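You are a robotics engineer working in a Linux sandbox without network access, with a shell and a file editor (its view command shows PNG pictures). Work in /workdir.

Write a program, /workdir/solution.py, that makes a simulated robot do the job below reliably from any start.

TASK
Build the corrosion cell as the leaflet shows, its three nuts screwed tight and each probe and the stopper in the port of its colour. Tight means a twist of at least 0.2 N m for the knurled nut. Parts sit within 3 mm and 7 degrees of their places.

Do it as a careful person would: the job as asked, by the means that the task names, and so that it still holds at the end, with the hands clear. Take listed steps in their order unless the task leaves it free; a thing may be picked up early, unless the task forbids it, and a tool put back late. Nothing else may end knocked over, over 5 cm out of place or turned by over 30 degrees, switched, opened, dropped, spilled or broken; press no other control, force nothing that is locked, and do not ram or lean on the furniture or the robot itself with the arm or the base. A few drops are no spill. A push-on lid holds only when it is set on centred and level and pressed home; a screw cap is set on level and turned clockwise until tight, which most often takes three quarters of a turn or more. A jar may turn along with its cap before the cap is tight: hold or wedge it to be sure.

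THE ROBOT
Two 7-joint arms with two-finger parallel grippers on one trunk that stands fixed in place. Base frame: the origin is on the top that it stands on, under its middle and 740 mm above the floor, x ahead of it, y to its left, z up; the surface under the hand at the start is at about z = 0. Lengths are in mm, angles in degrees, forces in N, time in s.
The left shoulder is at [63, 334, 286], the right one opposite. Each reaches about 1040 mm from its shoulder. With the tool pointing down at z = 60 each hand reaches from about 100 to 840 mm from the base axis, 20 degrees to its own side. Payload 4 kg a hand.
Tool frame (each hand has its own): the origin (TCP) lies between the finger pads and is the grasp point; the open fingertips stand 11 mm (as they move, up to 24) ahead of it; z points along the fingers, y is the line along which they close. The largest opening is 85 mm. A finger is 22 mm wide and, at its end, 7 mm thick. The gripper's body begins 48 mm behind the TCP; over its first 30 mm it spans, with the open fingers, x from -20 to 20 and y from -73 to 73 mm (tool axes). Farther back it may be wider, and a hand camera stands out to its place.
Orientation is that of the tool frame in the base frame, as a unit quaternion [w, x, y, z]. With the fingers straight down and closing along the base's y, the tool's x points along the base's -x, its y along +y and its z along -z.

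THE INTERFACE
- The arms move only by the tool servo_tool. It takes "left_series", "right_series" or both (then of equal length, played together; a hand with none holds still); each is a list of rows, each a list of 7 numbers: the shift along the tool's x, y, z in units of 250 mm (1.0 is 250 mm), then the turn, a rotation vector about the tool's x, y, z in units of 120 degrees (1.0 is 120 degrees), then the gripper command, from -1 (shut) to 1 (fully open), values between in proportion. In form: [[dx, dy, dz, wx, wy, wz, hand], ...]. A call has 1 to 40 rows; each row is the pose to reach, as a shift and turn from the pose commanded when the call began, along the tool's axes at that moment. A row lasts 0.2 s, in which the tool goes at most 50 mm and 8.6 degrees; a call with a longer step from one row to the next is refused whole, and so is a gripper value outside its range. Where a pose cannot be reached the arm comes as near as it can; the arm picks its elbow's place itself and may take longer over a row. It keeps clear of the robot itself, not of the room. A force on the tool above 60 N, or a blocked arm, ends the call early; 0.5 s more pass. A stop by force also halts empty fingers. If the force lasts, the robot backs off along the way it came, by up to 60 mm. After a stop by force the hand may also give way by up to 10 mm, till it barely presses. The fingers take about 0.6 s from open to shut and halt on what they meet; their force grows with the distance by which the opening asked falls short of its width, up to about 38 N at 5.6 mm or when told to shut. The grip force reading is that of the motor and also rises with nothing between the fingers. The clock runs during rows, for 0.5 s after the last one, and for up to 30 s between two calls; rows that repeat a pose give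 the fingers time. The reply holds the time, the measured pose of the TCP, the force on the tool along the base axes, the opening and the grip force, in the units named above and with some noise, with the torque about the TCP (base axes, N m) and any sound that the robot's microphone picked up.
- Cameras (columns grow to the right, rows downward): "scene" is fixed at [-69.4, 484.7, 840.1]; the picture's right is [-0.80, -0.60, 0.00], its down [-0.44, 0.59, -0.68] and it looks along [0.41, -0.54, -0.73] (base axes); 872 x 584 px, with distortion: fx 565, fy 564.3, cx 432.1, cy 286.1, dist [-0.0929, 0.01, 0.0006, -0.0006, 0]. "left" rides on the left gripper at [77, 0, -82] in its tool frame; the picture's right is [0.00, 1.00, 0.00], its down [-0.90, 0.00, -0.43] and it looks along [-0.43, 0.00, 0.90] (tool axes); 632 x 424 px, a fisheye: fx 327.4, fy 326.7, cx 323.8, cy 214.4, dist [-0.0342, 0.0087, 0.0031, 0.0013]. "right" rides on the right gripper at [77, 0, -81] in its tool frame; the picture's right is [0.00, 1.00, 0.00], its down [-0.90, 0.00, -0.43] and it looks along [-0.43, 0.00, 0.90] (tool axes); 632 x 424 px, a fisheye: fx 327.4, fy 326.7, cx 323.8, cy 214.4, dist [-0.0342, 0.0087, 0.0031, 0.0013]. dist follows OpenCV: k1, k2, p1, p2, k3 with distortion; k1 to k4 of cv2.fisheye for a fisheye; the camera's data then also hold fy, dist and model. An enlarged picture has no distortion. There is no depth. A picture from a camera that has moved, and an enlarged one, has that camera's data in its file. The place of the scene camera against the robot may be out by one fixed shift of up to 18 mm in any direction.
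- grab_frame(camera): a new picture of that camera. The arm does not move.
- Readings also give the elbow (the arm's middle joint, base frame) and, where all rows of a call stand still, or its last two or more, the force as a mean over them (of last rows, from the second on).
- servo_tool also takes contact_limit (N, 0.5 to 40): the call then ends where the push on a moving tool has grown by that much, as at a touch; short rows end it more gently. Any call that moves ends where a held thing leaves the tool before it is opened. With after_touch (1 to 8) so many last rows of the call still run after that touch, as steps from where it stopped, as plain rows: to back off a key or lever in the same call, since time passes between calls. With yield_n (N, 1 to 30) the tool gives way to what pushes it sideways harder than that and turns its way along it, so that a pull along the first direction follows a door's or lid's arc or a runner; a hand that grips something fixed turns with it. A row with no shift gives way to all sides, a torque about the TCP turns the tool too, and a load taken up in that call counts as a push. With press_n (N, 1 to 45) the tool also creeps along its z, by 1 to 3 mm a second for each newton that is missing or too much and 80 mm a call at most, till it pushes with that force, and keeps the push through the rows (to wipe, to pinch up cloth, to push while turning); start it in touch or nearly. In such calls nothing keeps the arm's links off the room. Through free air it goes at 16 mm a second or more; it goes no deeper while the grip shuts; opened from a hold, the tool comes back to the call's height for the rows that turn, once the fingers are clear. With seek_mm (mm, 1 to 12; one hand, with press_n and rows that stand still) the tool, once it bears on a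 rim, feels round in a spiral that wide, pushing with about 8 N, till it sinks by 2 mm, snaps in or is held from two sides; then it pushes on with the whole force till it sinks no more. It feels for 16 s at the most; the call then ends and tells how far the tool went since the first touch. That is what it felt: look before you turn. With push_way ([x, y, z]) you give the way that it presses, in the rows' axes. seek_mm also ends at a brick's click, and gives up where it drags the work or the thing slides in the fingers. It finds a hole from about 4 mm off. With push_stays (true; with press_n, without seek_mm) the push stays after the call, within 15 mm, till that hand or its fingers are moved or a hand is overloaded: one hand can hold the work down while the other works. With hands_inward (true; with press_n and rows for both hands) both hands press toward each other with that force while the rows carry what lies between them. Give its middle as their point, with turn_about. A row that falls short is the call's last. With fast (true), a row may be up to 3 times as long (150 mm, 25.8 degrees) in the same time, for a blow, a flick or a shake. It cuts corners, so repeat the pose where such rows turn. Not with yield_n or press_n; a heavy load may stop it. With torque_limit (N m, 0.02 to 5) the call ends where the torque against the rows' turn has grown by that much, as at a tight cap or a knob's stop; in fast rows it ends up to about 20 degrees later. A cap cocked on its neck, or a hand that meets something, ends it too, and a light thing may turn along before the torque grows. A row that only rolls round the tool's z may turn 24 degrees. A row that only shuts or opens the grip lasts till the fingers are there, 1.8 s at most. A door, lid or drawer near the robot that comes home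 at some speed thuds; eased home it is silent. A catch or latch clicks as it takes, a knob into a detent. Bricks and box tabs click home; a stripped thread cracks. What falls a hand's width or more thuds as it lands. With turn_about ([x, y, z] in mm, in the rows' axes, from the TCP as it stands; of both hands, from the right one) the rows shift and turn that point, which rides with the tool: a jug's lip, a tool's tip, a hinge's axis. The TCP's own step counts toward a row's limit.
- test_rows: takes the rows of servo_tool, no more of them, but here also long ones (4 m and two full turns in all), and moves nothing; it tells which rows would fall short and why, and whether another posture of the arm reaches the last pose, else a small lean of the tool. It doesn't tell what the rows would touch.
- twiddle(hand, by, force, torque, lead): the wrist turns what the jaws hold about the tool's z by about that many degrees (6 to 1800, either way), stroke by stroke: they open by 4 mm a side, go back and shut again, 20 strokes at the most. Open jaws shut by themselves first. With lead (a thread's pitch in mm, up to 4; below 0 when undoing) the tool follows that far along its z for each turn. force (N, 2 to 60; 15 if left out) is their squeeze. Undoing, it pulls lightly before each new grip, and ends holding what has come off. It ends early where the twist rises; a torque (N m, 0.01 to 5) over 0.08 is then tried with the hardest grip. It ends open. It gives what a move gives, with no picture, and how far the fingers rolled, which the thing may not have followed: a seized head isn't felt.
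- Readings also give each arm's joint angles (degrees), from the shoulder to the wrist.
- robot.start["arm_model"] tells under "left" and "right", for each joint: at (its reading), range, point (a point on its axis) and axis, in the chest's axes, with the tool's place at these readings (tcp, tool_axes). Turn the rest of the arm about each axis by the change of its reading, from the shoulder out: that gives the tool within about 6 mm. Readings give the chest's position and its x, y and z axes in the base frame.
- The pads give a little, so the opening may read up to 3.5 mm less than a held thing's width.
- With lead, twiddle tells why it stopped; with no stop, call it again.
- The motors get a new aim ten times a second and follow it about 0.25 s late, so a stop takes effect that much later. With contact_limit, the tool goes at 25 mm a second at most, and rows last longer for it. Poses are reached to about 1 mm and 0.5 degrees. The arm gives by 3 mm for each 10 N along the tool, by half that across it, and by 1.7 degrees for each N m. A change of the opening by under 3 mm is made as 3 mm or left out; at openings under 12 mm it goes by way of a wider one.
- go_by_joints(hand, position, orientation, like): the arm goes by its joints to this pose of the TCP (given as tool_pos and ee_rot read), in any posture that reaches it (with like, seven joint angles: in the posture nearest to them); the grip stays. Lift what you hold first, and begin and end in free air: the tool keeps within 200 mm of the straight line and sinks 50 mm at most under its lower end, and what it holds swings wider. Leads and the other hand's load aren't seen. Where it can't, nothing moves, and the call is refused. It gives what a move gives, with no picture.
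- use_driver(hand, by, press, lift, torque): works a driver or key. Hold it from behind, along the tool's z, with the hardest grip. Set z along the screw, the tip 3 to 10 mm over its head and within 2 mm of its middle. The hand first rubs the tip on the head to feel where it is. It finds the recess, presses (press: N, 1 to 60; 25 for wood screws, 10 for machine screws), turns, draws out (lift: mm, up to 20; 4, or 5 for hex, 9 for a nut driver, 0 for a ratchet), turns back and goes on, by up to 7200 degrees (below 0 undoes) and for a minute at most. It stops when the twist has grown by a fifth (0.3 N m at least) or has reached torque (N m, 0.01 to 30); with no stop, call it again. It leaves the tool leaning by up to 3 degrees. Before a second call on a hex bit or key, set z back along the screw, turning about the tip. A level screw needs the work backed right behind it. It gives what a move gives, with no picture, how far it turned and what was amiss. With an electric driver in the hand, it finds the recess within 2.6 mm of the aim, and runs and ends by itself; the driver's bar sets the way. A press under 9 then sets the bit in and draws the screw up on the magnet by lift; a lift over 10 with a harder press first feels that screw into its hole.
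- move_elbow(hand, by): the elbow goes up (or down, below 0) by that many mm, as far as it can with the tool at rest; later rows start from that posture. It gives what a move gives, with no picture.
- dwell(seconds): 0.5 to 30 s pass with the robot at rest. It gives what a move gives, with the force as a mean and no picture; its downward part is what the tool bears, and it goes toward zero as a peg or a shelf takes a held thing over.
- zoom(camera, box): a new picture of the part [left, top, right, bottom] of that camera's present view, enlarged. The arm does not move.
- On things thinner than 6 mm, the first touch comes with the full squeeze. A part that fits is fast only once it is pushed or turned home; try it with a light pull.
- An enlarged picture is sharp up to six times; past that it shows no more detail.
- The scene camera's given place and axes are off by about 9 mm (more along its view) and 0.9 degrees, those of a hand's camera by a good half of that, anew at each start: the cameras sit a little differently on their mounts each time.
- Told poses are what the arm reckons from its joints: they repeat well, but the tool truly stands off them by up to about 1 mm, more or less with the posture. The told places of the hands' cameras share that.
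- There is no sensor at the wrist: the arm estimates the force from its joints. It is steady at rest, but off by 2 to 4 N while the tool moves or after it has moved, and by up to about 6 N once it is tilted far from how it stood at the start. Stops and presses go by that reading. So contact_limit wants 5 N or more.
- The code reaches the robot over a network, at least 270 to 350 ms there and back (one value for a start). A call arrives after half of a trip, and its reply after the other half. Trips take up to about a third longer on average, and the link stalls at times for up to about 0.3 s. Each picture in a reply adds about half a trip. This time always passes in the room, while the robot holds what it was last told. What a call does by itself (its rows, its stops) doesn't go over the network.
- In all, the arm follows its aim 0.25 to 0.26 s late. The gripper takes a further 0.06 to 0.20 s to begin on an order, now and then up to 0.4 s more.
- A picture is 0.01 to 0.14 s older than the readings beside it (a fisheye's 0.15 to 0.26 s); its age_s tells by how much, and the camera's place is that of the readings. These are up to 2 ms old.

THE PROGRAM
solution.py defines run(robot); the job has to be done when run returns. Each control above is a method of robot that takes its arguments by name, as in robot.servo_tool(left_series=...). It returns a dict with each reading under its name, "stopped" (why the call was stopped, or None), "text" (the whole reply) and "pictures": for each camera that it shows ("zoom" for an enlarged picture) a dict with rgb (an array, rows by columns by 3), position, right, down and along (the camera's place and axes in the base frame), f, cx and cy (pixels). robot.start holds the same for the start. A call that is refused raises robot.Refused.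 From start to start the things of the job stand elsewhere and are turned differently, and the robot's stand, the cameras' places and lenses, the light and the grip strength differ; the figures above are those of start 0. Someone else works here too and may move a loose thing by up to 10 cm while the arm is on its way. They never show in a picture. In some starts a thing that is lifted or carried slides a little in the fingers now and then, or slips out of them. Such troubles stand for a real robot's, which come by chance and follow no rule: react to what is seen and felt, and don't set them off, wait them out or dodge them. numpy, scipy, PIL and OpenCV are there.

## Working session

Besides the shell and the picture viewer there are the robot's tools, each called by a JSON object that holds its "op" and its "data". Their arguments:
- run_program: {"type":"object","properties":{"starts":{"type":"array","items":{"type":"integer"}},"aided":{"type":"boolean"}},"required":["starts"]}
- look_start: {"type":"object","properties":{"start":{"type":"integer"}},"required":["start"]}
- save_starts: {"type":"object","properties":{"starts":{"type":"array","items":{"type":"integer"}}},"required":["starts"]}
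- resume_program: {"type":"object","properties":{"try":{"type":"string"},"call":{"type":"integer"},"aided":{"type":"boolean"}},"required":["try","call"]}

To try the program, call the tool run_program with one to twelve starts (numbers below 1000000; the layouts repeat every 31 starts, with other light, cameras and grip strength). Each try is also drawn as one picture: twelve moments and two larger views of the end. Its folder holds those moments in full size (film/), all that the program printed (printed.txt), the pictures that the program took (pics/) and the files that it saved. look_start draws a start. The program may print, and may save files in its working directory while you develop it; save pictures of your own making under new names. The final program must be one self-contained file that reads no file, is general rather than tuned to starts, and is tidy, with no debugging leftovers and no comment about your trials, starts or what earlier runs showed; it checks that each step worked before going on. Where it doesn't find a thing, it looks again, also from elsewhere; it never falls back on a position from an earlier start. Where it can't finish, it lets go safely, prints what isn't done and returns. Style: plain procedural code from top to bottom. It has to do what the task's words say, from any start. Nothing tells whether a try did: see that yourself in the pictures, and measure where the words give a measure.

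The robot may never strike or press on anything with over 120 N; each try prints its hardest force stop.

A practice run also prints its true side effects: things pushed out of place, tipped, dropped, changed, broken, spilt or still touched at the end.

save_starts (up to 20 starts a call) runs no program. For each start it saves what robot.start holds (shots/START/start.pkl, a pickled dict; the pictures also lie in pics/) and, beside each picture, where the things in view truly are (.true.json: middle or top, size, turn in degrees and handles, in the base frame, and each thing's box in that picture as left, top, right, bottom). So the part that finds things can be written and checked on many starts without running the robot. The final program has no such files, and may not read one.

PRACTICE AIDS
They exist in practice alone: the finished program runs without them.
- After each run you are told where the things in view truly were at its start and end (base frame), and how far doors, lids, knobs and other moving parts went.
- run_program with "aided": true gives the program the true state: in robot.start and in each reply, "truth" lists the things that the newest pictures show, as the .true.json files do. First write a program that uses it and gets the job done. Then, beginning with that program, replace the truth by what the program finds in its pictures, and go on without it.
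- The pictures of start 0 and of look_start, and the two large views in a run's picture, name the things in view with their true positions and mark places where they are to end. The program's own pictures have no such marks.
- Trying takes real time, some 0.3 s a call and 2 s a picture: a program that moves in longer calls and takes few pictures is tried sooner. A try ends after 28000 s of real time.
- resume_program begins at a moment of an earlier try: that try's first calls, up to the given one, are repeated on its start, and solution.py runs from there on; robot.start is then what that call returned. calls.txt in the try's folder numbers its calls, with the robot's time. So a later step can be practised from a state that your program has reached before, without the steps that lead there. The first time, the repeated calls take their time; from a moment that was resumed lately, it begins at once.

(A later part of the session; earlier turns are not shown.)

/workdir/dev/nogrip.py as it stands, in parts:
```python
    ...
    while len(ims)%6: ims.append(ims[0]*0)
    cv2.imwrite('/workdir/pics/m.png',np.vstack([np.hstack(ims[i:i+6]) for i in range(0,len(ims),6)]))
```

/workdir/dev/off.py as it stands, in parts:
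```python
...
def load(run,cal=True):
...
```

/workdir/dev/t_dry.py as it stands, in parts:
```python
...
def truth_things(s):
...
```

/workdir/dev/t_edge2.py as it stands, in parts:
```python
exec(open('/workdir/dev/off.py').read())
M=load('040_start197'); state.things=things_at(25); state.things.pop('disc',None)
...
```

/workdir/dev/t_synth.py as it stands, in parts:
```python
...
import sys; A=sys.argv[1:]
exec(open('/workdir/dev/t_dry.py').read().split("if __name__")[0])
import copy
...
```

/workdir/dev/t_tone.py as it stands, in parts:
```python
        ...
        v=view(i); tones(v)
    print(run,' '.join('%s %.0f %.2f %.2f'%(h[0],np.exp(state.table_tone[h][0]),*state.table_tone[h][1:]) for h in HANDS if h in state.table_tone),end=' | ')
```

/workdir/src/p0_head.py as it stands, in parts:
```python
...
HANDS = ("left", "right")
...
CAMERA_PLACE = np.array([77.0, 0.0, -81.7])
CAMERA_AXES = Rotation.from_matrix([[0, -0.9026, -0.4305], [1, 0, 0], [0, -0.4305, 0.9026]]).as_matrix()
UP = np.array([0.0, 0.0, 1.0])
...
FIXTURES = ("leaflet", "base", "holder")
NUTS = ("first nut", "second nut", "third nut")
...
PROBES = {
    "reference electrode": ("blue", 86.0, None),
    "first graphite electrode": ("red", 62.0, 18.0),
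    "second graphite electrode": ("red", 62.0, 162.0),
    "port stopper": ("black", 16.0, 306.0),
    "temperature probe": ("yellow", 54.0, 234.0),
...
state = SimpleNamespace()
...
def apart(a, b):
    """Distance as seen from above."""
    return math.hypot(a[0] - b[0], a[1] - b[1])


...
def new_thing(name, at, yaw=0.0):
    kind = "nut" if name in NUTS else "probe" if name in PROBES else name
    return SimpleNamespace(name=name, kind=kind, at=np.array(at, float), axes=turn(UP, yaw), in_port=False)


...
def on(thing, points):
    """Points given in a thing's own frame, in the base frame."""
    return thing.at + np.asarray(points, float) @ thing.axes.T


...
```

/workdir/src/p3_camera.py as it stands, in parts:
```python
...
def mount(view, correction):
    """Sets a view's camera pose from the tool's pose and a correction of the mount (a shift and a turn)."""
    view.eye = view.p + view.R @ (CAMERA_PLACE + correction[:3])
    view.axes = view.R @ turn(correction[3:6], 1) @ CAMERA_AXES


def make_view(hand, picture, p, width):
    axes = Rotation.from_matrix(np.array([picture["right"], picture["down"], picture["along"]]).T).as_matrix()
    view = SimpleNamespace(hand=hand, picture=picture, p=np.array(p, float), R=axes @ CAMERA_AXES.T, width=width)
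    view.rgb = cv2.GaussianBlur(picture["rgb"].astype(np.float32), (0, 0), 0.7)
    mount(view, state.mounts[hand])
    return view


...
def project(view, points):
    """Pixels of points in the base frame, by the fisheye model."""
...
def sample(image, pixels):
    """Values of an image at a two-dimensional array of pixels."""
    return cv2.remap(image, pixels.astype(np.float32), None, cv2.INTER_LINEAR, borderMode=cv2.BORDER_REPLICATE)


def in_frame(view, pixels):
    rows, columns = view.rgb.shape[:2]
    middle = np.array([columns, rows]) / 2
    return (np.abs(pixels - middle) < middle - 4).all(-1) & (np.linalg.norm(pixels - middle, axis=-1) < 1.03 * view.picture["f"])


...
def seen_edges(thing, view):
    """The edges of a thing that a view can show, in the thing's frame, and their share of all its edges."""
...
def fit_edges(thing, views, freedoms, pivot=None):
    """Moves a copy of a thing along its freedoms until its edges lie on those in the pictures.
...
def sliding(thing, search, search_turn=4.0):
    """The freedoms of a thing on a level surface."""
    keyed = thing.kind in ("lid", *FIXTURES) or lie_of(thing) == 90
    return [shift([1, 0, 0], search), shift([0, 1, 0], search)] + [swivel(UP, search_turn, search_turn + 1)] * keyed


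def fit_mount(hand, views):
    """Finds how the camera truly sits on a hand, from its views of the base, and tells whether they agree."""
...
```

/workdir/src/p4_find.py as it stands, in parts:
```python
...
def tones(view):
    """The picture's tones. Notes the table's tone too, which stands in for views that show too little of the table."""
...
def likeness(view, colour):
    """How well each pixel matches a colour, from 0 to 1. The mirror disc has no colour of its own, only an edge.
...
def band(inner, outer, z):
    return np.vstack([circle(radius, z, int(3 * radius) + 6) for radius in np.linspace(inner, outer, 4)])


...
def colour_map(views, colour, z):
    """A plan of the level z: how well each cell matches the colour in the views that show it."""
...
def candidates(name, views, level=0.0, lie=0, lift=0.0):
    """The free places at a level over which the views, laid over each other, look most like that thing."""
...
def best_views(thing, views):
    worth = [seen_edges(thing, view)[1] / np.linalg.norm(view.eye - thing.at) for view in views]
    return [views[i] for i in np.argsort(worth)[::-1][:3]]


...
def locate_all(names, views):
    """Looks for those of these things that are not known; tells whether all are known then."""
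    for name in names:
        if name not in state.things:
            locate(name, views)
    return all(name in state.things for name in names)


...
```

View /workdir/runs/054_start22/film.png

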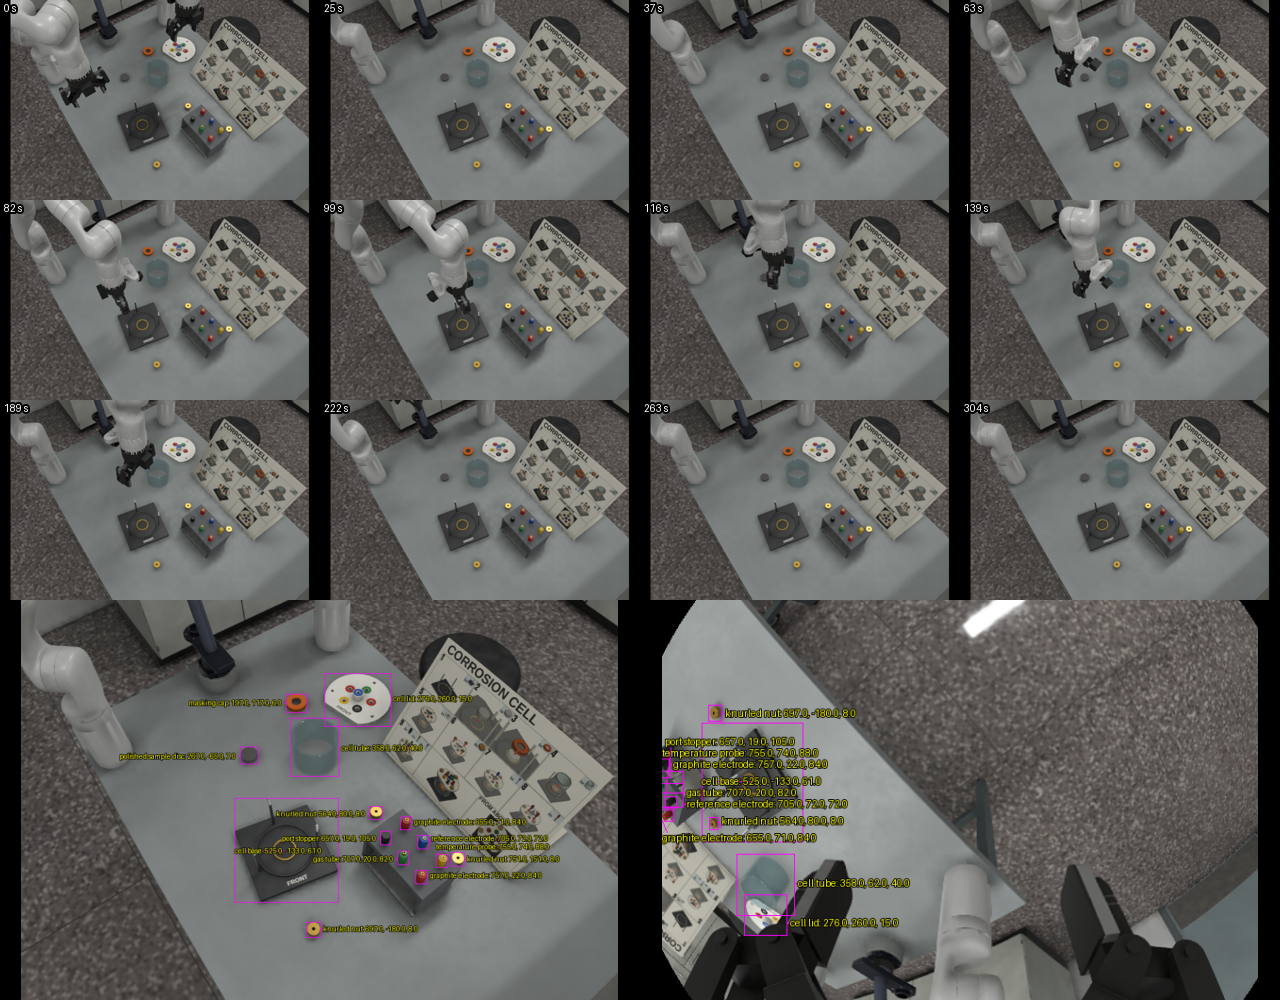

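View /workdir/runs/054_start30/film.png

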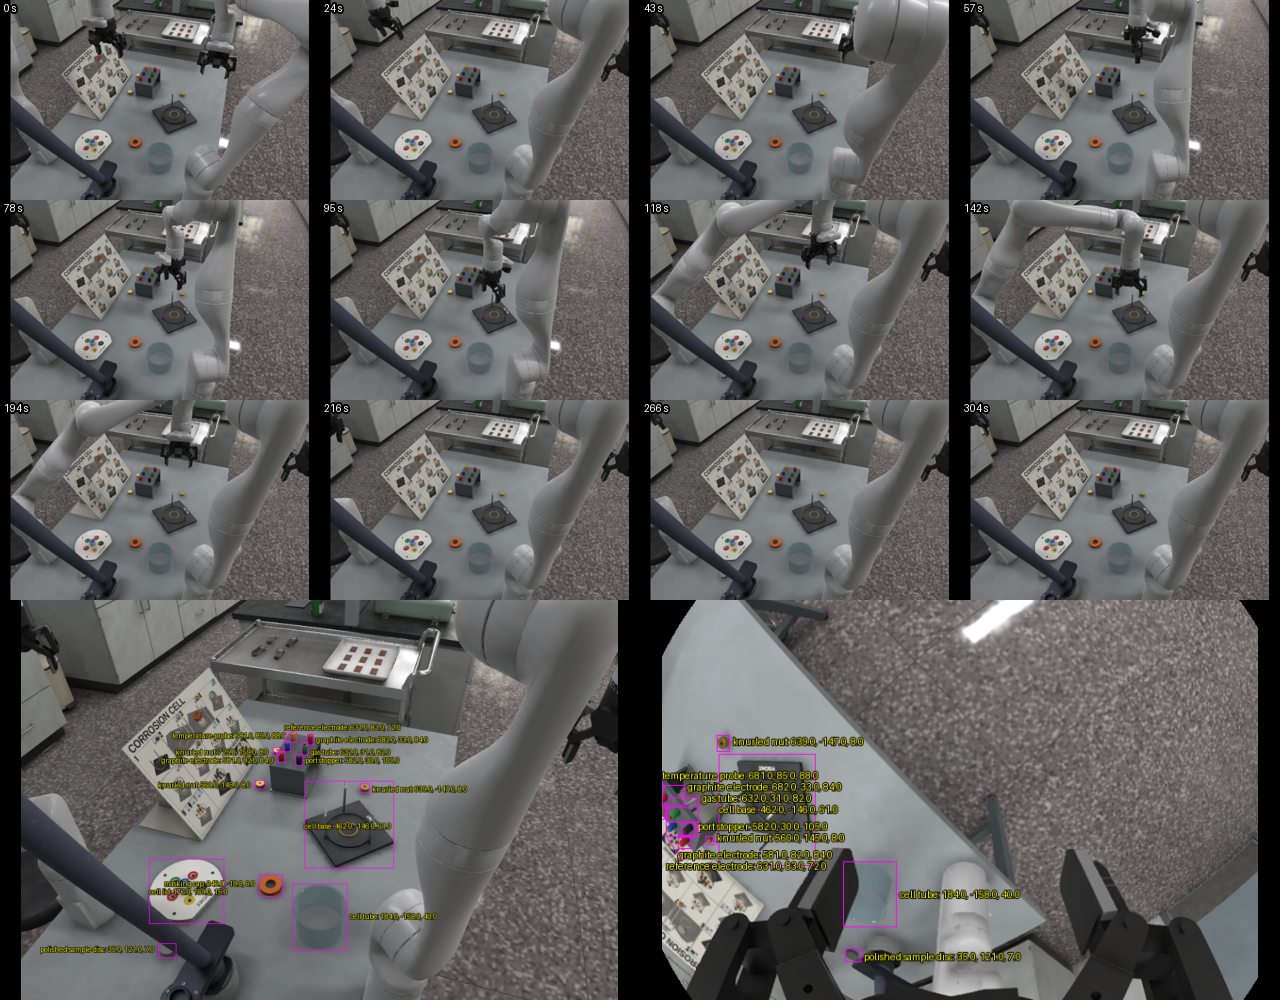

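View /workdir/runs/054_start23/film.png

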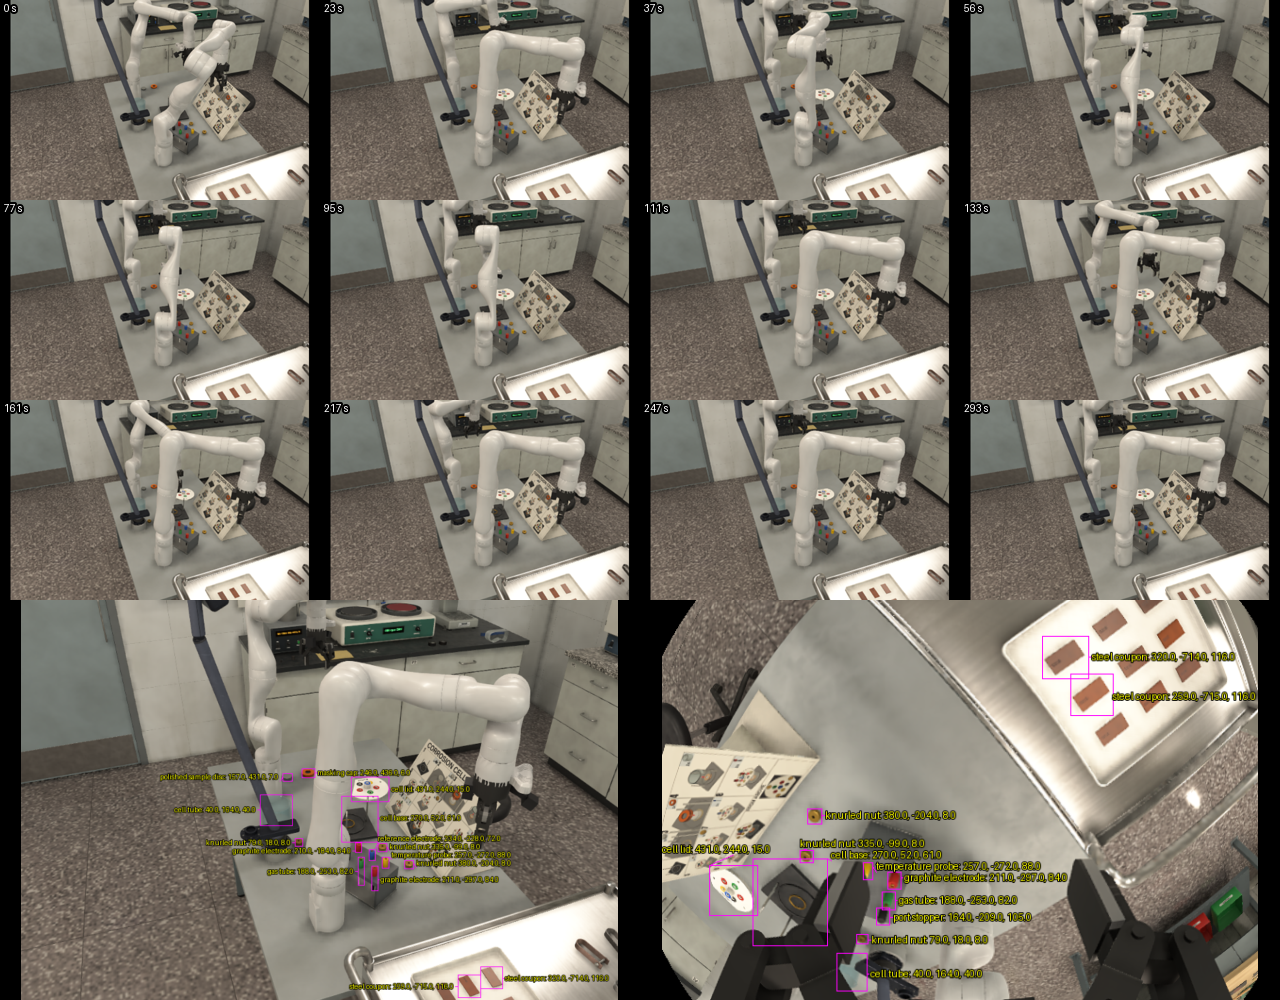

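```bash
cd /workdir && cat dev/off.py; cat dev/t_dry.py; head -c 1500 runs/054_start23/calls.txt; cat runs/054_start23/pics/008_left.json; cat dev/log.py
```

```text
import sys,time,pickle,os,re
sys.path.insert(0,'/workdir/dev')
for f in ('p0_head.py','p1_motion.py','p2_plan.py','p3_camera.py','p4_find.py'):
    if os.path.exists('/workdir/src/'+f): exec(compile(open('/workdir/src/'+f).read(),f,'exec'))
from truth import *
from show import tile
np.set_printoptions(precision=2,suppress=True,linewidth=200)
RUNS=['011_start%d'%s for s in (1,2,3,6,7,10,11,12,14,18)]
def note(*a): pass
def load(run,cal=True):
    state.M=pickle.load(open(f'/workdir/runs/{run}/meta.pkl','rb')); state.run=run
    state.mounts={h:np.zeros(6) for h in HANDS}; state.calibrated=dict.fromkeys(HANDS,False); state.things={}; state.cell=['base']; state.table_tone={}
    f=f'/workdir/runs/{run}/mounts.pkl'
    if cal and os.path.exists(f): state.mounts=pickle.load(open(f,'rb')); state.calibrated=dict.fromkeys(HANDS,True)
    elif cal and np.any(state.M[-1]['mount']):
        for m in state.M: state.mounts[m['hand']]=m['mount']
        state.calibrated=dict.fromkeys(HANDS,True)
    return state.M
def view(i):
    m=state.M[i]; pic=dict(m['picture']); pic['rgb']=cv2.imread(f'/workdir/runs/{state.run}/v{i:03d}.png')[...,::-1].copy()
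    v=make_view(m['hand'],pic,m['p'],m['width'])
    if v.hand not in state.table_tone: tones(v)
    return v
def things_at(i):
    out={}
    for n,v in state.M[i]['things'].items():
        out[n]=new_thing(n,v[1],0 if np.ndim(v[2]) else v[2])
        if np.ndim(v[2]): out[n].axes=v[2]
        if len(v)>3: vars(out[n]).update(v[3])
    return out
def tags(pat): return [i for i,m in enumerate(state.M) if re.search(pat,' '.join(map(str,m['tag'])))]
def draw(v,thing,size=None):
    e=seen_edges(thing,v)[0]; al=outline(thing,thing.axes.T@(v.eye-thing.at)); uv=project(v,on(thing,e[:,:3])); a=project(v,on(thing,al[:,:3]))
    c=(a.min(0)+a.max(0))/2; half=(a.max(0)-a.min(0)).max()/2*1.15+6; size=size or 300; k=size/2/half
    A=np.array([[k,0,size/2-k*c[0]],[0,k,size/2-k*c[1]]]); im=cv2.warpAffine(v.picture['rgb'][...,::-1].copy(),A,(size,size),flags=cv2.INTER_CUBIC)
    for q in uv@A[:,:2].T+A[:,2]: cv2.circle(im,tuple(np.rint(q*16).astype(int)),12,(255,0,255),-1,cv2.LINE_AA,4)
    return im
# dry run of the task logic with a kinematic stand-in for the robot and perfect sight
import sys,time,pickle,os,re,json,glob
for f in ('p0_head.py','p1_motion.py','p2_plan.py','p3_camera.py','p4_find.py','p5_task.py'): exec(compile(open('/workdir/src/'+f).read(),f,'exec'))
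_src=open('/workdir/dev/p4_aided_old.py').read(); exec(_src[:_src.index('def is_table')].replace("new_thing('nut',c)","new_thing(NUTS[0],c)").replace("new_thing('probe',c+rod*UP)","new_thing([n for n in PROBES if n.endswith(k)][0],c+rod*UP)"))
def truth_things(s):
    seen=[]
    for f in glob.glob(f'/workdir/shots/{s}/**/*.true.json',recursive=True):
        t=json.load(open(f)); seen+=_things_from(t['things'] if isinstance(t,dict) else t)
    out={}
    for k,t in seen:
        if any(apart(t.at,o.at)<5 and o.kind==t.kind for o in out.values()): continue
        names=[n for n in (NUTS if k=='nut' else [n for n in PROBES if n.endswith(k)] if t.kind=='probe' else [k]) if n not in out]
        if names: t.name=names[0]; out[names[0]]=t
    return out
class Fake:
    class Refused(Exception): pass
    def __init__(s):
        s.pose={h:around(h,0,350,400) for h in HANDS}; s.w=dict.fromkeys(HANDS,85.); s.t=0; s.start=s.reply(); s.n=0
    def reply(s):
        r={'clock':s.t,'stopped':None,'text':''}
        for h in HANDS:
            x,y,z,w=Rotation.from_matrix(s.pose[h][1]).as_quat(); r.update({h+'_tool_pos':list(s.pose[h][0]),h+'_ee_rot':[w,x,y,z],h+'_width':s.w[h],h+'_grasp_force':20,h+'_wrist_force':[0,0,0],h+'_torque':[0,0,0.3*(len(state.studs)==3 and thread_left(list(state.studs)[-1])<0.2) if hasattr(state,'studs') else 0]})
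        return r
    def servo_tool(s,left_series=None,right_series=None,contact_limit=None,torque_limit=None,**k):
        h='left' if left_series else 'right'; rows=np.array(left_series or right_series); p,R=s.pose[h]; assert len(rows)<=40
        d=np.diff(np.vstack([np.zeros(7),rows]),axis=0); assert np.linalg.norm(d[:,:3],axis=1).max()*250<=50,d
        for r in d: assert np.linalg.norm(r[3:6])*120<=(8.6 if np.abs(r[[0,1,3,4]]).max()>1e-9 else 24),r
        r=rows[-1]; s.pose[h]=(p+R@r[:3]*250-(R[:,2]*3 if contact_limit in(8,) else 0),R@turn(r[3:6],120)); s.w[h]=(r[6]+1)*42.5 if r[6]>-1 else (PLAN[0].width if PLAN[0] and PLAN[0].makeshift else SHAPES[state.things[CUR[0]].kind].width); s.t+=0.2*len(rows)+1; s.n+=1
        for r in rows:
            q=(p+R@r[:3]*250,R@turn(r[3:6],120)); dist=np.linalg.norm(q[0]-WRIST_TO_TCP*q[1][:,2]-SHOULDER[h]); j=posture(h,*q)
            if j[5]<-15: j[4],j[6]=180-abs(j[4]),180-abs(j[6])
            if not 255<dist<725 or abs(j[5])>115 or abs(j[6])>170 or abs(j[4])>165: W.add((sys._getframe(4).f_code.co_name if sys._getframe(3).f_code.co_name=='move' else sys._getframe(3).f_code.co_name,int(round(dist,-1)),*[int(round(v,-1)) for v in j[4:]]))
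        return {**s.reply(),'stopped':'torque' if torque_limit else None}
    def go_by_joints(s,hand,position,orientation,like):
        w,x,y,z=orientation; s.pose[hand]=(np.array(position),Rotation.from_quat([x,y,z,w]).as_matrix()); s.t+=4; s.n+=1; return s.reply()
    def test_rows(s,**k): return {'text':''}
PLAN=[None]; CUR=['disc']; W=set()
def note(*a):
    if len(a)>1 and isinstance(a[1],str) and a[1] in state.things: CUR[0]=a[1]
    if a[0]=='plan' and (a[2].lean or a[2].cost>35): L.append('<%s %s %d %d %.0f>'%(a[1][:7],a[2].hand[0],a[2].lean,a[2].take,a[2].cost))
    if a[0]=='carry' and a[2]-a[3]/50>4: L.append('%s c%.1f z%.0f b%.0f%s'%(a[1][:7],a[2]-a[3]/50,*a[3:5],' late'*int(a[5]!=a[6])))
def look(h): return None
_push=push_nut
def push_nut(n): _push(n); return True
def sight(*a,**k): return True
sight_held=sight_height=stands_in_port=sight
def find_again(name,hand):
    t=state.things[name]; t.at,t.axes=PLAN[0].goal.at.copy(),PLAN[0].goal.axes
def survey():
    state.things=truth_things(S); assert len(state.things)==16,sorted(state.things)
    feet=[rows[rows[:,2]<25] for rows in [robot_body(),*map(body,state.things.values())]]; state.table=ConvexHull(np.vstack(feet)[:,:2]).equations
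if __name__=='__main__':
  for S in map(int,sys.argv[1:]):
    L=[]; W=set(); t0=time.time(); r=Fake()
    try: run(r)
    except AssertionError as e: print('ASSERT',str(e)[:300])
    print(S,'%.0fs cpu, %.0fs %d calls'%(time.time()-t0,r.t,r.n),'|'.join(L),W or '',flush=True)
1 1.3 s servo_tool
2 2.6 s servo_tool
3 10.5 s go_by_joints
4 18.4 s go_by_joints
5 19.8 s dwell
6 20.1 s grab_frame
7 23.4 s go_by_joints
8 24.8 s dwell
9 25.2 s grab_frame
10 28.3 s go_by_joints
11 29.7 s dwell
12 30.1 s grab_frame
13 32.0 s go_by_joints
14 37.0 s go_by_joints
15 38.4 s dwell
16 38.8 s grab_frame
17 42.2 s go_by_joints
18 43.5 s dwell
19 43.9 s grab_frame
20 47.0 s go_by_joints
21 48.4 s dwell
22 48.8 s grab_frame
23 56.5 s go_by_joints
24 57.9 s dwell
25 58.2 s grab_frame
26 64.0 s go_by_joints
27 65.3 s dwell
28 65.8 s grab_frame
29 71.3 s go_by_joints
30 72.7 s dwell
31 73.0 s grab_frame
32 76.0 s go_by_joints
33 77.4 s dwell
34 77.8 s grab_frame
35 81.7 s go_by_joints
36 83.2 s dwell
37 83.7 s grab_frame
38 88.4 s go_by_joints
39 89.8 s dwell
40 90.2 s grab_frame
41 94.5 s go_by_joints
42 96.0 s dwell
43 96.4 s grab_frame
44 100.3 s go_by_joints
45 101.7 s dwell
46 102.0 s grab_frame
47 104.3 s servo_tool
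48 111.5 s go_by_joints
49 117.0 s go_by_joints
50 118.3 s dwell
51 118.7 s grab_frame
52 124.5 s go_by_joints
53 125.9 s dwell
54 126.4 s grab_frame
55 131.9 s go_by_joints
56 133.3 s dwell
57 133.7 s grab_frame
58 136.6 s go_by_joints
59 138.0 s dwell
60 138.3 s grab_frame
61 142.1 s go_by_joints
62 143.6 s dwell
63 144.0 s grab_frame
64 148.9 s go_by_joints
65 150.3 s dwell
66 150.7 s grab_frame
67 155.1 s go_by_joints
68 156.5 s dwell
69 156.9 s grab_frame
70 160.8 s go_by_joints
71 162.2 s dwell
72 162.6 s grab_frame
73 194.3 s servo_tool
74 205.3{"position": [286.3, 7.4, 517.6], "right": [-0.8182, -0.575, 0.0017], "down": [-0.5632, 0.802, 0.199], "along": [-0.1158, 0.1618, -0.98], "f": 327.4, "cx": 323.8, "cy": 214.4, "fy": 326.7, "dist": [-0.0342, 0.0087, 0.0031, 0.0013], "model": "fisheye", "age_s": 0.191}

import pickle, time, traceback
TRUTH=[None]; _LOG=open('log.txt','w'); _META=[]; _TAG=[('start',)]; _T0=time.time()
def _fmt(x):
    if isinstance(x,SimpleNamespace): return '{'+' '.join(f'{k}={_fmt(v)}' for k,v in vars(x).items())+'}'
    if isinstance(x,(float,np.floating)): return '%.2f'%x
    if isinstance(x,dict): return ' '.join(f'{k}={_fmt(v)}' for k,v in x.items())
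    if isinstance(x,list): return '['+' '.join(map(_fmt,x))+']'
    if isinstance(x,np.ndarray): return str(x.round(2).tolist())
    return str(x)
def note(*a):
    if a[0] not in('fit','candidate','mount','carry','plan','in_port'): _TAG[0]=a
    print('## %.0f %.0f'%(state.now['clock'],time.time()-_T0),*map(_fmt,a),file=_LOG,flush=True)
def _set_truth(r):
    t=r.get('truth')
    if t is not None: TRUTH[0]=t['things'] if isinstance(t,dict) else t
_ask=ask; _N=[0]
def ask(method,**k):
    h=k.get('hand') or k.get('camera') or ('left' if 'left_series' in k else 'right' if 'right_series' in k else None)
    opts={a:b for a,b in k.items() if a not in('left_series','right_series','hand','like','orientation')}
    try: r=_ask(method,**k)
    except state.robot.Refused as e:
        print('   REFUSED',method,h,_fmt(opts)[:200],str(e)[:300],file=_LOG,flush=True); raise
    _N[0]+=1
    extra=[l[:260] for l in r['text'].split('\n') if l and not l.startswith(('left_','right_','chest','clock','truth','left joints','right joints'))]
    if method=='grab_frame':
        _set_truth(r)
        tag=_TAG[0]; nm=tag[1] if len(tag)>1 and isinstance(tag[1],str) else ''
        if TRUTH[0] and nm in state.things:
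            th=state.things[nm]; key={'probe':nm.replace('first ','').replace('second ',''),'base':'cell base'}.get(th.kind,th.kind)
            c=[t for t in TRUTH[0] if t['name'].endswith(key) and (th.kind=='probe' or t['name']!='gas tube')]
            c.sort(key=lambda t:np.linalg.norm(np.array(t['centre'])-tool_pose(h)[0]))
            print('   truth',len(_META),[(t['centre'],t['yaw'],t['tilt'],t['foot_top_z']) for t in c[:1]],file=_LOG,flush=True)
    elif method=='test_rows':
        if 'every row' not in r['text']: print('  ',_N[0],'test_rows',r['text'][:400],file=_LOG,flush=True)
    elif method not in('dwell','zoom') and h:
        print('  ',_N[0],method[:5],h[0],r[h+'_tool_pos'],'F',r[h+'_wrist_force'],'Tz',r[h+'_torque'][2],'w',r[h+'_width'],r[h+'_grasp_force'],'j',[round(v) for v in r[h+'_joint angles']],{a:b for a,b in opts.items() if a!='position'} or '',extra or '',file=_LOG,flush=True)
    return r
_make_view=make_view
def make_view(hand,picture,p,width):
    _META.append(dict(tag=tuple(_fmt(x) if not isinstance(x,(str,int,float)) else x for x in _TAG[0]),hand=hand,picture={k:v for k,v in picture.items() if k!='rgb'},p=list(p),width=width,truth=TRUTH[0],call=_N[0],mount=state.mounts[hand].copy(),things={n:(t.kind,t.at.copy(),t.axes.copy(),{'in_port':t.in_port}) for n,t in state.things.items()}))
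    print('   view',len(_META)-1,file=_LOG,flush=True)
    cv2.imwrite('v%03d.png'%(len(_META)-1),picture['rgb'][...,::-1])
    pickle.dump(_META,open('meta.pkl','wb'))
    return _make_view(hand,picture,p,width)
_run=run
def run(robot):
    _set_truth(robot.start)
    try: _run(robot)
    except Exception:
        traceback.print_exc(file=_LOG); _LOG.flush(); print('CRASH')
    note('end')
```

{"op": "save_starts", "data": {"starts": [20,21,22,23,24,25,26,27,28,29,30]}}

```text
shots/20: start.pkl, pics/000_scene.true.json, pics/000_right.true.json, pics/000_left.true.json
shots/21: start.pkl, pics/000_scene.true.json, pics/000_right.true.json, pics/000_left.true.json
shots/22: start.pkl, pics/000_scene.true.json, pics/000_right.true.json, pics/000_left.true.json
shots/23: start.pkl, pics/000_scene.true.json, pics/000_right.true.json, pics/000_left.true.json
shots/24: start.pkl, pics/000_scene.true.json, pics/000_right.true.json, pics/000_left.true.json
shots/25: start.pkl, pics/000_scene.true.json, pics/000_right.true.json, pics/000_left.true.json
shots/26: start.pkl, pics/000_scene.true.json, pics/000_right.true.json, pics/000_left.true.json
shots/27: start.pkl, pics/000_scene.true.json, pics/000_right.true.json, pics/000_left.true.json
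shots/28: start.pkl, pics/000_scene.true.json, pics/000_right.true.json, pics/000_left.true.json
shots/29: start.pkl, pics/000_scene.true.json, pics/000_right.true.json, pics/000_left.true.json
shots/30: start.pkl, pics/000_scene.true.json, pics/000_right.true.json, pics/000_left.true.json
```

```bash
cd /workdir && cat > dev/off2.py <<'EOF'
# offline replay of a survey from the pics/ folder of a final-build run
import sys,glob,json
exec(open('/workdir/dev/off.py').read())
_d=open('/workdir/dev/t_dry.py').read()
_src=open('/workdir/dev/p4_aided_old.py').read(); exec(_src[:_src.index('def is_table')].replace("new_thing('nut',c)","new_thing(NUTS[0],c)").replace("new_thing('probe',c+rod*UP)","new_thing([n for n in PROBES if n.endswith(k)][0],c+rod*UP)"))
exec(_d[_d.index('def truth_things'):_d.index('class Fake')])
def load_pics(run,most=36):
    state.mounts={h:np.zeros(6) for h in HANDS}; state.calibrated=dict.fromkeys(HANDS,False); state.things={}; state.cell=['base']; state.table_tone={}
    vs=[]
    for f in sorted(glob.glob(f'/workdir/runs/{run}/pics/*.json'),key=lambda f:(int(os.path.basename(f).split('_')[0]),f)):
        h=f[:-5].split('_')[-1]
        if h not in HANDS or len(vs)>=most: continue
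        pic=json.load(open(f)); pic['rgb']=cv2.imread(f[:-5]+'.png')[...,::-1].copy()
        R=Rotation.from_matrix(np.array([pic['right'],pic['down'],pic['along']]).T).as_matrix()@CAMERA_AXES.T
        vs.append(make_view(h,pic,np.array(pic['position'])-R@CAMERA_PLACE,85.))
    return vs
def calib(vs):
    base=candidates('base',vs[:8])[0]; state.things['base']=base
    ok=[fit_mount('right',vs[8:16]),fit_mount('left',vs[16:24])]; del state.things['base']
    for v in vs: mount(v,state.mounts[v.hand])
    return ok
NAMES=[*FIXTURES,"lid","cap","tube",*NUTS,"disc",*PROBES]
def report(T):
    out=[]
    for n in NAMES:
        if n not in state.things: out.append(n+':MISSING'); continue
        t=state.things[n]; d=min(apart(t.at,o.at) for o in T.values() if o.kind==t.kind and (t.kind!='probe' or PROBES[o.name][0]==PROBES[n][0]))
        out.append('%s:%.1f/%.2f%s'%(n[:6],d,t.support,' WRONG'*int(d>4 and n!='leaflet' or d>15)))
    return ' '.join(out)
if __name__=='__main__':
    for run in sys.argv[1:]:
        t0=time.time(); vs=load_pics(run); T=truth_things(int(run.split('start')[1])%31); print(run,len(vs),calib(vs))
        def note(*a):
            if a[0]=='candidate' and os.environ.get('V'): print('  ',a[1],a[2],'%.0f %.2f %.2f'%a[3:6])
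        for k in (24,30,36):
            done=locate_all(NAMES,vs[:k]); print(k,'%.0fs'%(time.time()-t0),report(T),flush=True)
            if done or os.environ.get('ONE'): break
EOF
export OMP_NUM_THREADS=1; (V=1 timeout 500 python3 dev/off2.py 054_start23 > /tmp/a23.txt 2>&1 &  timeout 500 python3 dev/t_dry.py 22 30 23 > /tmp/dry.txt 2>&1; wait); grep -i "nut\|start" /tmp/a23.txt | cut -c1-400; cut -c1-1500 /tmp/dry.txt
```

```text
054_start23 36 [True, True]
   first nut [ 335.47 -100.27    0.  ] 0 0.78 0.93
   first nut [ 380.53 -205.71    0.  ] 0 0.63 0.88
   second nut [ 380.53 -205.71    0.  ] 0 0.63 0.88
   third nut [ 380.44 -205.35    0.  ] 0 0.38 0.89
   third nut [ 335.5  -100.27    0.  ] 0 0.32 0.93
24 30s leafle:2.9/0.74 base:0.8/0.97 holder:2.0/0.83 lid:1.5/0.98 cap:1.0/0.96 tube:0.2/0.49 first :1.4/0.93 second:1.8/0.88 third nut:MISSING disc:0.5/0.88 refere:3.1/0.65 first :2.9/0.73 second:1.1/0.66 port s:3.4/0.92 temper:1.0/0.82 gas tu:3.2/0.66
   third nut [ 380.53 -205.71    0.  ] 0 0.38 0.90
   third nut [ 335.5  -100.27    0.  ] 0 0.32 0.93
30 32s leafle:2.9/0.74 base:0.8/0.97 holder:2.0/0.83 lid:1.5/0.98 cap:1.0/0.96 tube:0.2/0.49 first :1.4/0.93 second:1.8/0.88 third nut:MISSING disc:0.5/0.88 refere:3.1/0.65 first :2.9/0.73 second:1.1/0.66 port s:3.4/0.92 temper:1.0/0.82 gas tu:3.2/0.66
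   third nut [ 380.53 -205.71    0.  ] 0 0.37 0.90
   third nut [ 335.5  -100.27    0.  ] 0 0.31 0.93
36 33s leafle:2.9/0.74 base:0.8/0.97 holder:2.0/0.83 lid:1.5/0.98 cap:1.0/0.96 tube:0.2/0.49 first :1.4/0.93 second:1.8/0.88 third nut:MISSING disc:0.5/0.88 refere:3.1/0.65 first :2.9/0.73 second:1.1/0.66 port s:3.4/0.92 temper:1.0/0.82 gas tu:3.2/0.66
22 6s cpu, 1088s 414 calls <first n l -8 -60 27>|<referen l -8 -30 22>|<first g l -8 -50 18>|<second  r -25 20 46>|<port st r -8 20 27>|<tempera r -25 30 49>|<gas tub l -15 -30 28> 
30 5s cpu, 1058s 400 calls <second  l -8 -40 28>|<tempera l -8 -30 28> 
23 59s cpu, 1170s 447 calls <disc l 25 40 35>|<cap l 15 30 23>|<third n r -25 -180 66> 
```

```bash
cd /workdir && cat > /tmp/v.py <<'EOF'
import sys; sys.argv=sys.argv[:1]
__name__='x'
exec(open('/workdir/dev/off2.py').read())
vs=load_pics('054_start23'); calib(vs); T=truth_things(23)
locate_all(NAMES[:8],vs[:24])
nut=[t for t in T.values() if t.kind=='nut' and t.at[0]<100][0]; nut.name='third nut'
ims=[]
for i,v in enumerate(vs):
    e,sh=seen_edges(nut,v); px=project(v,nut.at[None])
    if in_frame(v,px)[0]:
        like=sample(likeness(v,'brass'),project(v,on(nut,band(5,11,16)))[None]).mean()
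        tn=sample(tones(v),project(v,on(nut,band(5,11,16)))[None])[0].mean(0)-v.table_tone
        print(i,v.hand,v.eye.round(),'%.2f'%sh,'like %.2f'%like,tn)
        c=px[0]; im=cv2.getRectSubPix(v.picture['rgb'][...,::-1].copy(),(70,70),tuple(map(float,c))); im=cv2.resize(im,(210,210),interpolation=cv2.INTER_CUBIC)
        cv2.putText(im,'%d %.2f'%(i,sh),(3,15),0,0.5,(0,255,255)); ims.append(im)
while len(ims)%6: ims.append(ims[0]*0)
cv2.imwrite('/workdir/pics/m.png',np.vstack([np.hstack(ims[i:i+6]) for i in range(0,len(ims),6)]))
for k in (24,36):
    m=colour_map(vs[:k],'brass',16); i,j=int((79+150)/3),int((18+675)/3); print(m[i-6:i+7,j-6:j+7].round(1))
    f=fit_edges(nut,best_views(nut,vs[:k]),sliding(nut,10,5)); print(f.at,f.support,f.count)
EOF
OMP_NUM_THREADS=1 python3 /tmp/v.py
```

```text
2 left [288.   7. 520.] 1.00 like 0.13 [-1.23  0.23 -0.75]
3 left [455. 297. 520.] 0.00 like 0.00 [-0.72  0.01 -0.01]
4 left [363. 585. 520.] 0.00 like 0.78 [-0.29  0.21 -0.55]
5 right [288.  -3. 523.] 1.00 like 0.14 [-1.12  0.25 -0.75]
6 right [ 458. -293.  523.] 0.00 like 0.18 [-1.08  0.15 -0.37]
7 right [ 366. -585.  523.] 0.00 like 0.60 [-0.58  0.21 -0.52]
8 right [376.  78. 416.] 1.00 like 0.03 [-1.62  0.27 -0.96]
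9 right [276.  65. 416.] 1.00 like 0.10 [-1.23  0.27 -0.86]
10 right [198. 174. 416.] 1.00 like 0.13 [-1.15  0.26 -0.82]
12 right [234.  56. 301.] 1.00 like 0.03 [-1.53  0.28 -1.07]
13 right [292. 159. 301.] 0.38 like 0.05 [-1.33  0.21 -0.7 ]
14 right [293.  26. 301.] 1.00 like 0.07 [-1.31  0.27 -0.95]
15 right [314. -14. 302.] 1.00 like 0.05 [-1.35  0.28 -0.96]
16 left [251. -49. 413.] 0.55 like 0.24 [-0.97  0.25 -0.79]
17 left [275.  49. 413.] 1.00 like 0.08 [-1.38  0.24 -0.81]
18 left [407.  71. 413.] 0.92 like 0.05 [-1.49  0.23 -0.85]
19 left [327. 115. 299.] 1.00 like 0.02 [-1.63  0.25 -0.98]
20 left [284.  88. 298.] 1.00 like 0.03 [-1.55  0.26 -0.94]
21 left [354.  -5. 298.] 1.00 like 0.06 [-1.41  0.25 -0.89]
24 left [264. 123. 520.] 1.00 like 0.09 [-1.32  0.25 -0.77]
25 left [351. 353. 520.] 1.00 like 0.34 [-0.85  0.24 -0.64]
26 left [249. 552. 520.] 0.00 like 0.76 [-0.14  0.19 -0.5 ]
27 right [184. -64. 523.] 1.00 like 0.40 [-0.73  0.25 -0.69]
28 right [ 343. -253.  523.] 1.00 like 0.34 [-0.79  0.23 -0.67]
29 right [ 314. -476.  524.] 1.00 like 0.53 [-0.59  0.21 -0.61]
30 left [ 313. -114.  520.] 1.00 like 0.23 [-1.    0.24 -0.74]
31 left [563. 239. 520.] 1.00 like 0.15 [-1.24  0.23 -0.7 ]
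32 left [480. 621. 520.] 1.00 like 0.55 [-0.65  0.21 -0.55]
33 right [394.  60. 523.] 1.00 like 0.13 [-1.27  0.2  -0.72]
34 right [ 573. -335.  524.] 0.08 like 0.33 [-0.87  0.23 -0.66]
35 right [ 419. -695.  523.] 0.00 like 0.00 [-1.28  0.05 -0.03]
[[0.  0.  0.  0.  0.  0.  0.  0.  0.  0.  0.  0.  0. ]
 [0.  0.  0.  0.  0.  0.  0.  0.  0.  0.  0.  0.  0. ]
 [0.  0.  0.  0.  0.  0.  0.  0.  0.  0.  0.  0.  0. ]
 [0.  0.  0.  0.  0.1 0.1 0.1 0.1 0.1 0.  0.  0.  0. ]
 [0.  0.  0.  0.1 0.  0.  0.  0.  0.1 0.1 0.  0.  0. ]
 [0.  0.  0.1 0.1 0.  0.  0.  0.  0.  0.1 0.1 0.  0. ]
 [0.  0.  0.1 0.  0.  0.  0.  0.  0.  0.1 0.1 0.  0. ]
 [0.  0.  0.2 0.  0.  0.  0.  0.  0.  0.1 0.2 0.  0. ]
 [0.  0.  0.2 0.1 0.  0.  0.  0.  0.  0.1 0.2 0.  0. ]
 [0.  0.  0.1 0.3 0.  0.  0.  0.  0.1 0.3 0.2 0.  0. ]
 [0.  0.  0.1 0.3 0.3 0.2 0.1 0.2 0.3 0.3 0.1 0.  0. ]
 [0.  0.  0.  0.1 0.2 0.3 0.3 0.3 0.2 0.1 0.1 0.  0. ]
 [0.  0.  0.  0.  0.1 0.1 0.2 0.1 0.1 0.  0.  0.  0. ]]
[78.64 17.32  0.  ] 0.8014843463897705 235
[[0.  0.  0.  0.  0.  0.  0.  0.  0.  0.  0.  0.  0. ]
 [0.  0.  0.  0.  0.  0.  0.  0.  0.  0.  0.  0.  0. ]
 [0.  0.  0.  0.  0.  0.  0.1 0.  0.  0.  0.  0.  0. ]
 [0.  0.  0.  0.1 0.1 0.1 0.1 0.2 0.1 0.  0.  0.  0. ]
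 [0.  0.  0.  0.1 0.1 0.1 0.1 0.1 0.1 0.1 0.  0.  0. ]
 [0.  0.  0.1 0.1 0.1 0.  0.  0.1 0.1 0.2 0.1 0.  0. ]
 [0.  0.  0.2 0.1 0.  0.  0.  0.  0.1 0.1 0.1 0.  0. ]
 [0.  0.  0.2 0.1 0.  0.  0.  0.  0.1 0.1 0.2 0.  0. ]
 [0.  0.  0.2 0.1 0.1 0.  0.1 0.1 0.1 0.2 0.2 0.  0. ]
 [0.  0.  0.2 0.3 0.1 0.1 0.1 0.1 0.1 0.3 0.2 0.  0. ]
 [0.  0.  0.1 0.3 0.3 0.2 0.2 0.2 0.3 0.3 0.1 0.  0. ]
 [0.  0.  0.  0.1 0.2 0.3 0.3 0.3 0.2 0.1 0.1 0.  0. ]
 [0.  0.  0.  0.  0.1 0.1 0.1 0.1 0.1 0.  0.  0.  0. ]]
[78.64 17.32  0.  ] 0.8014843463897705 235
```

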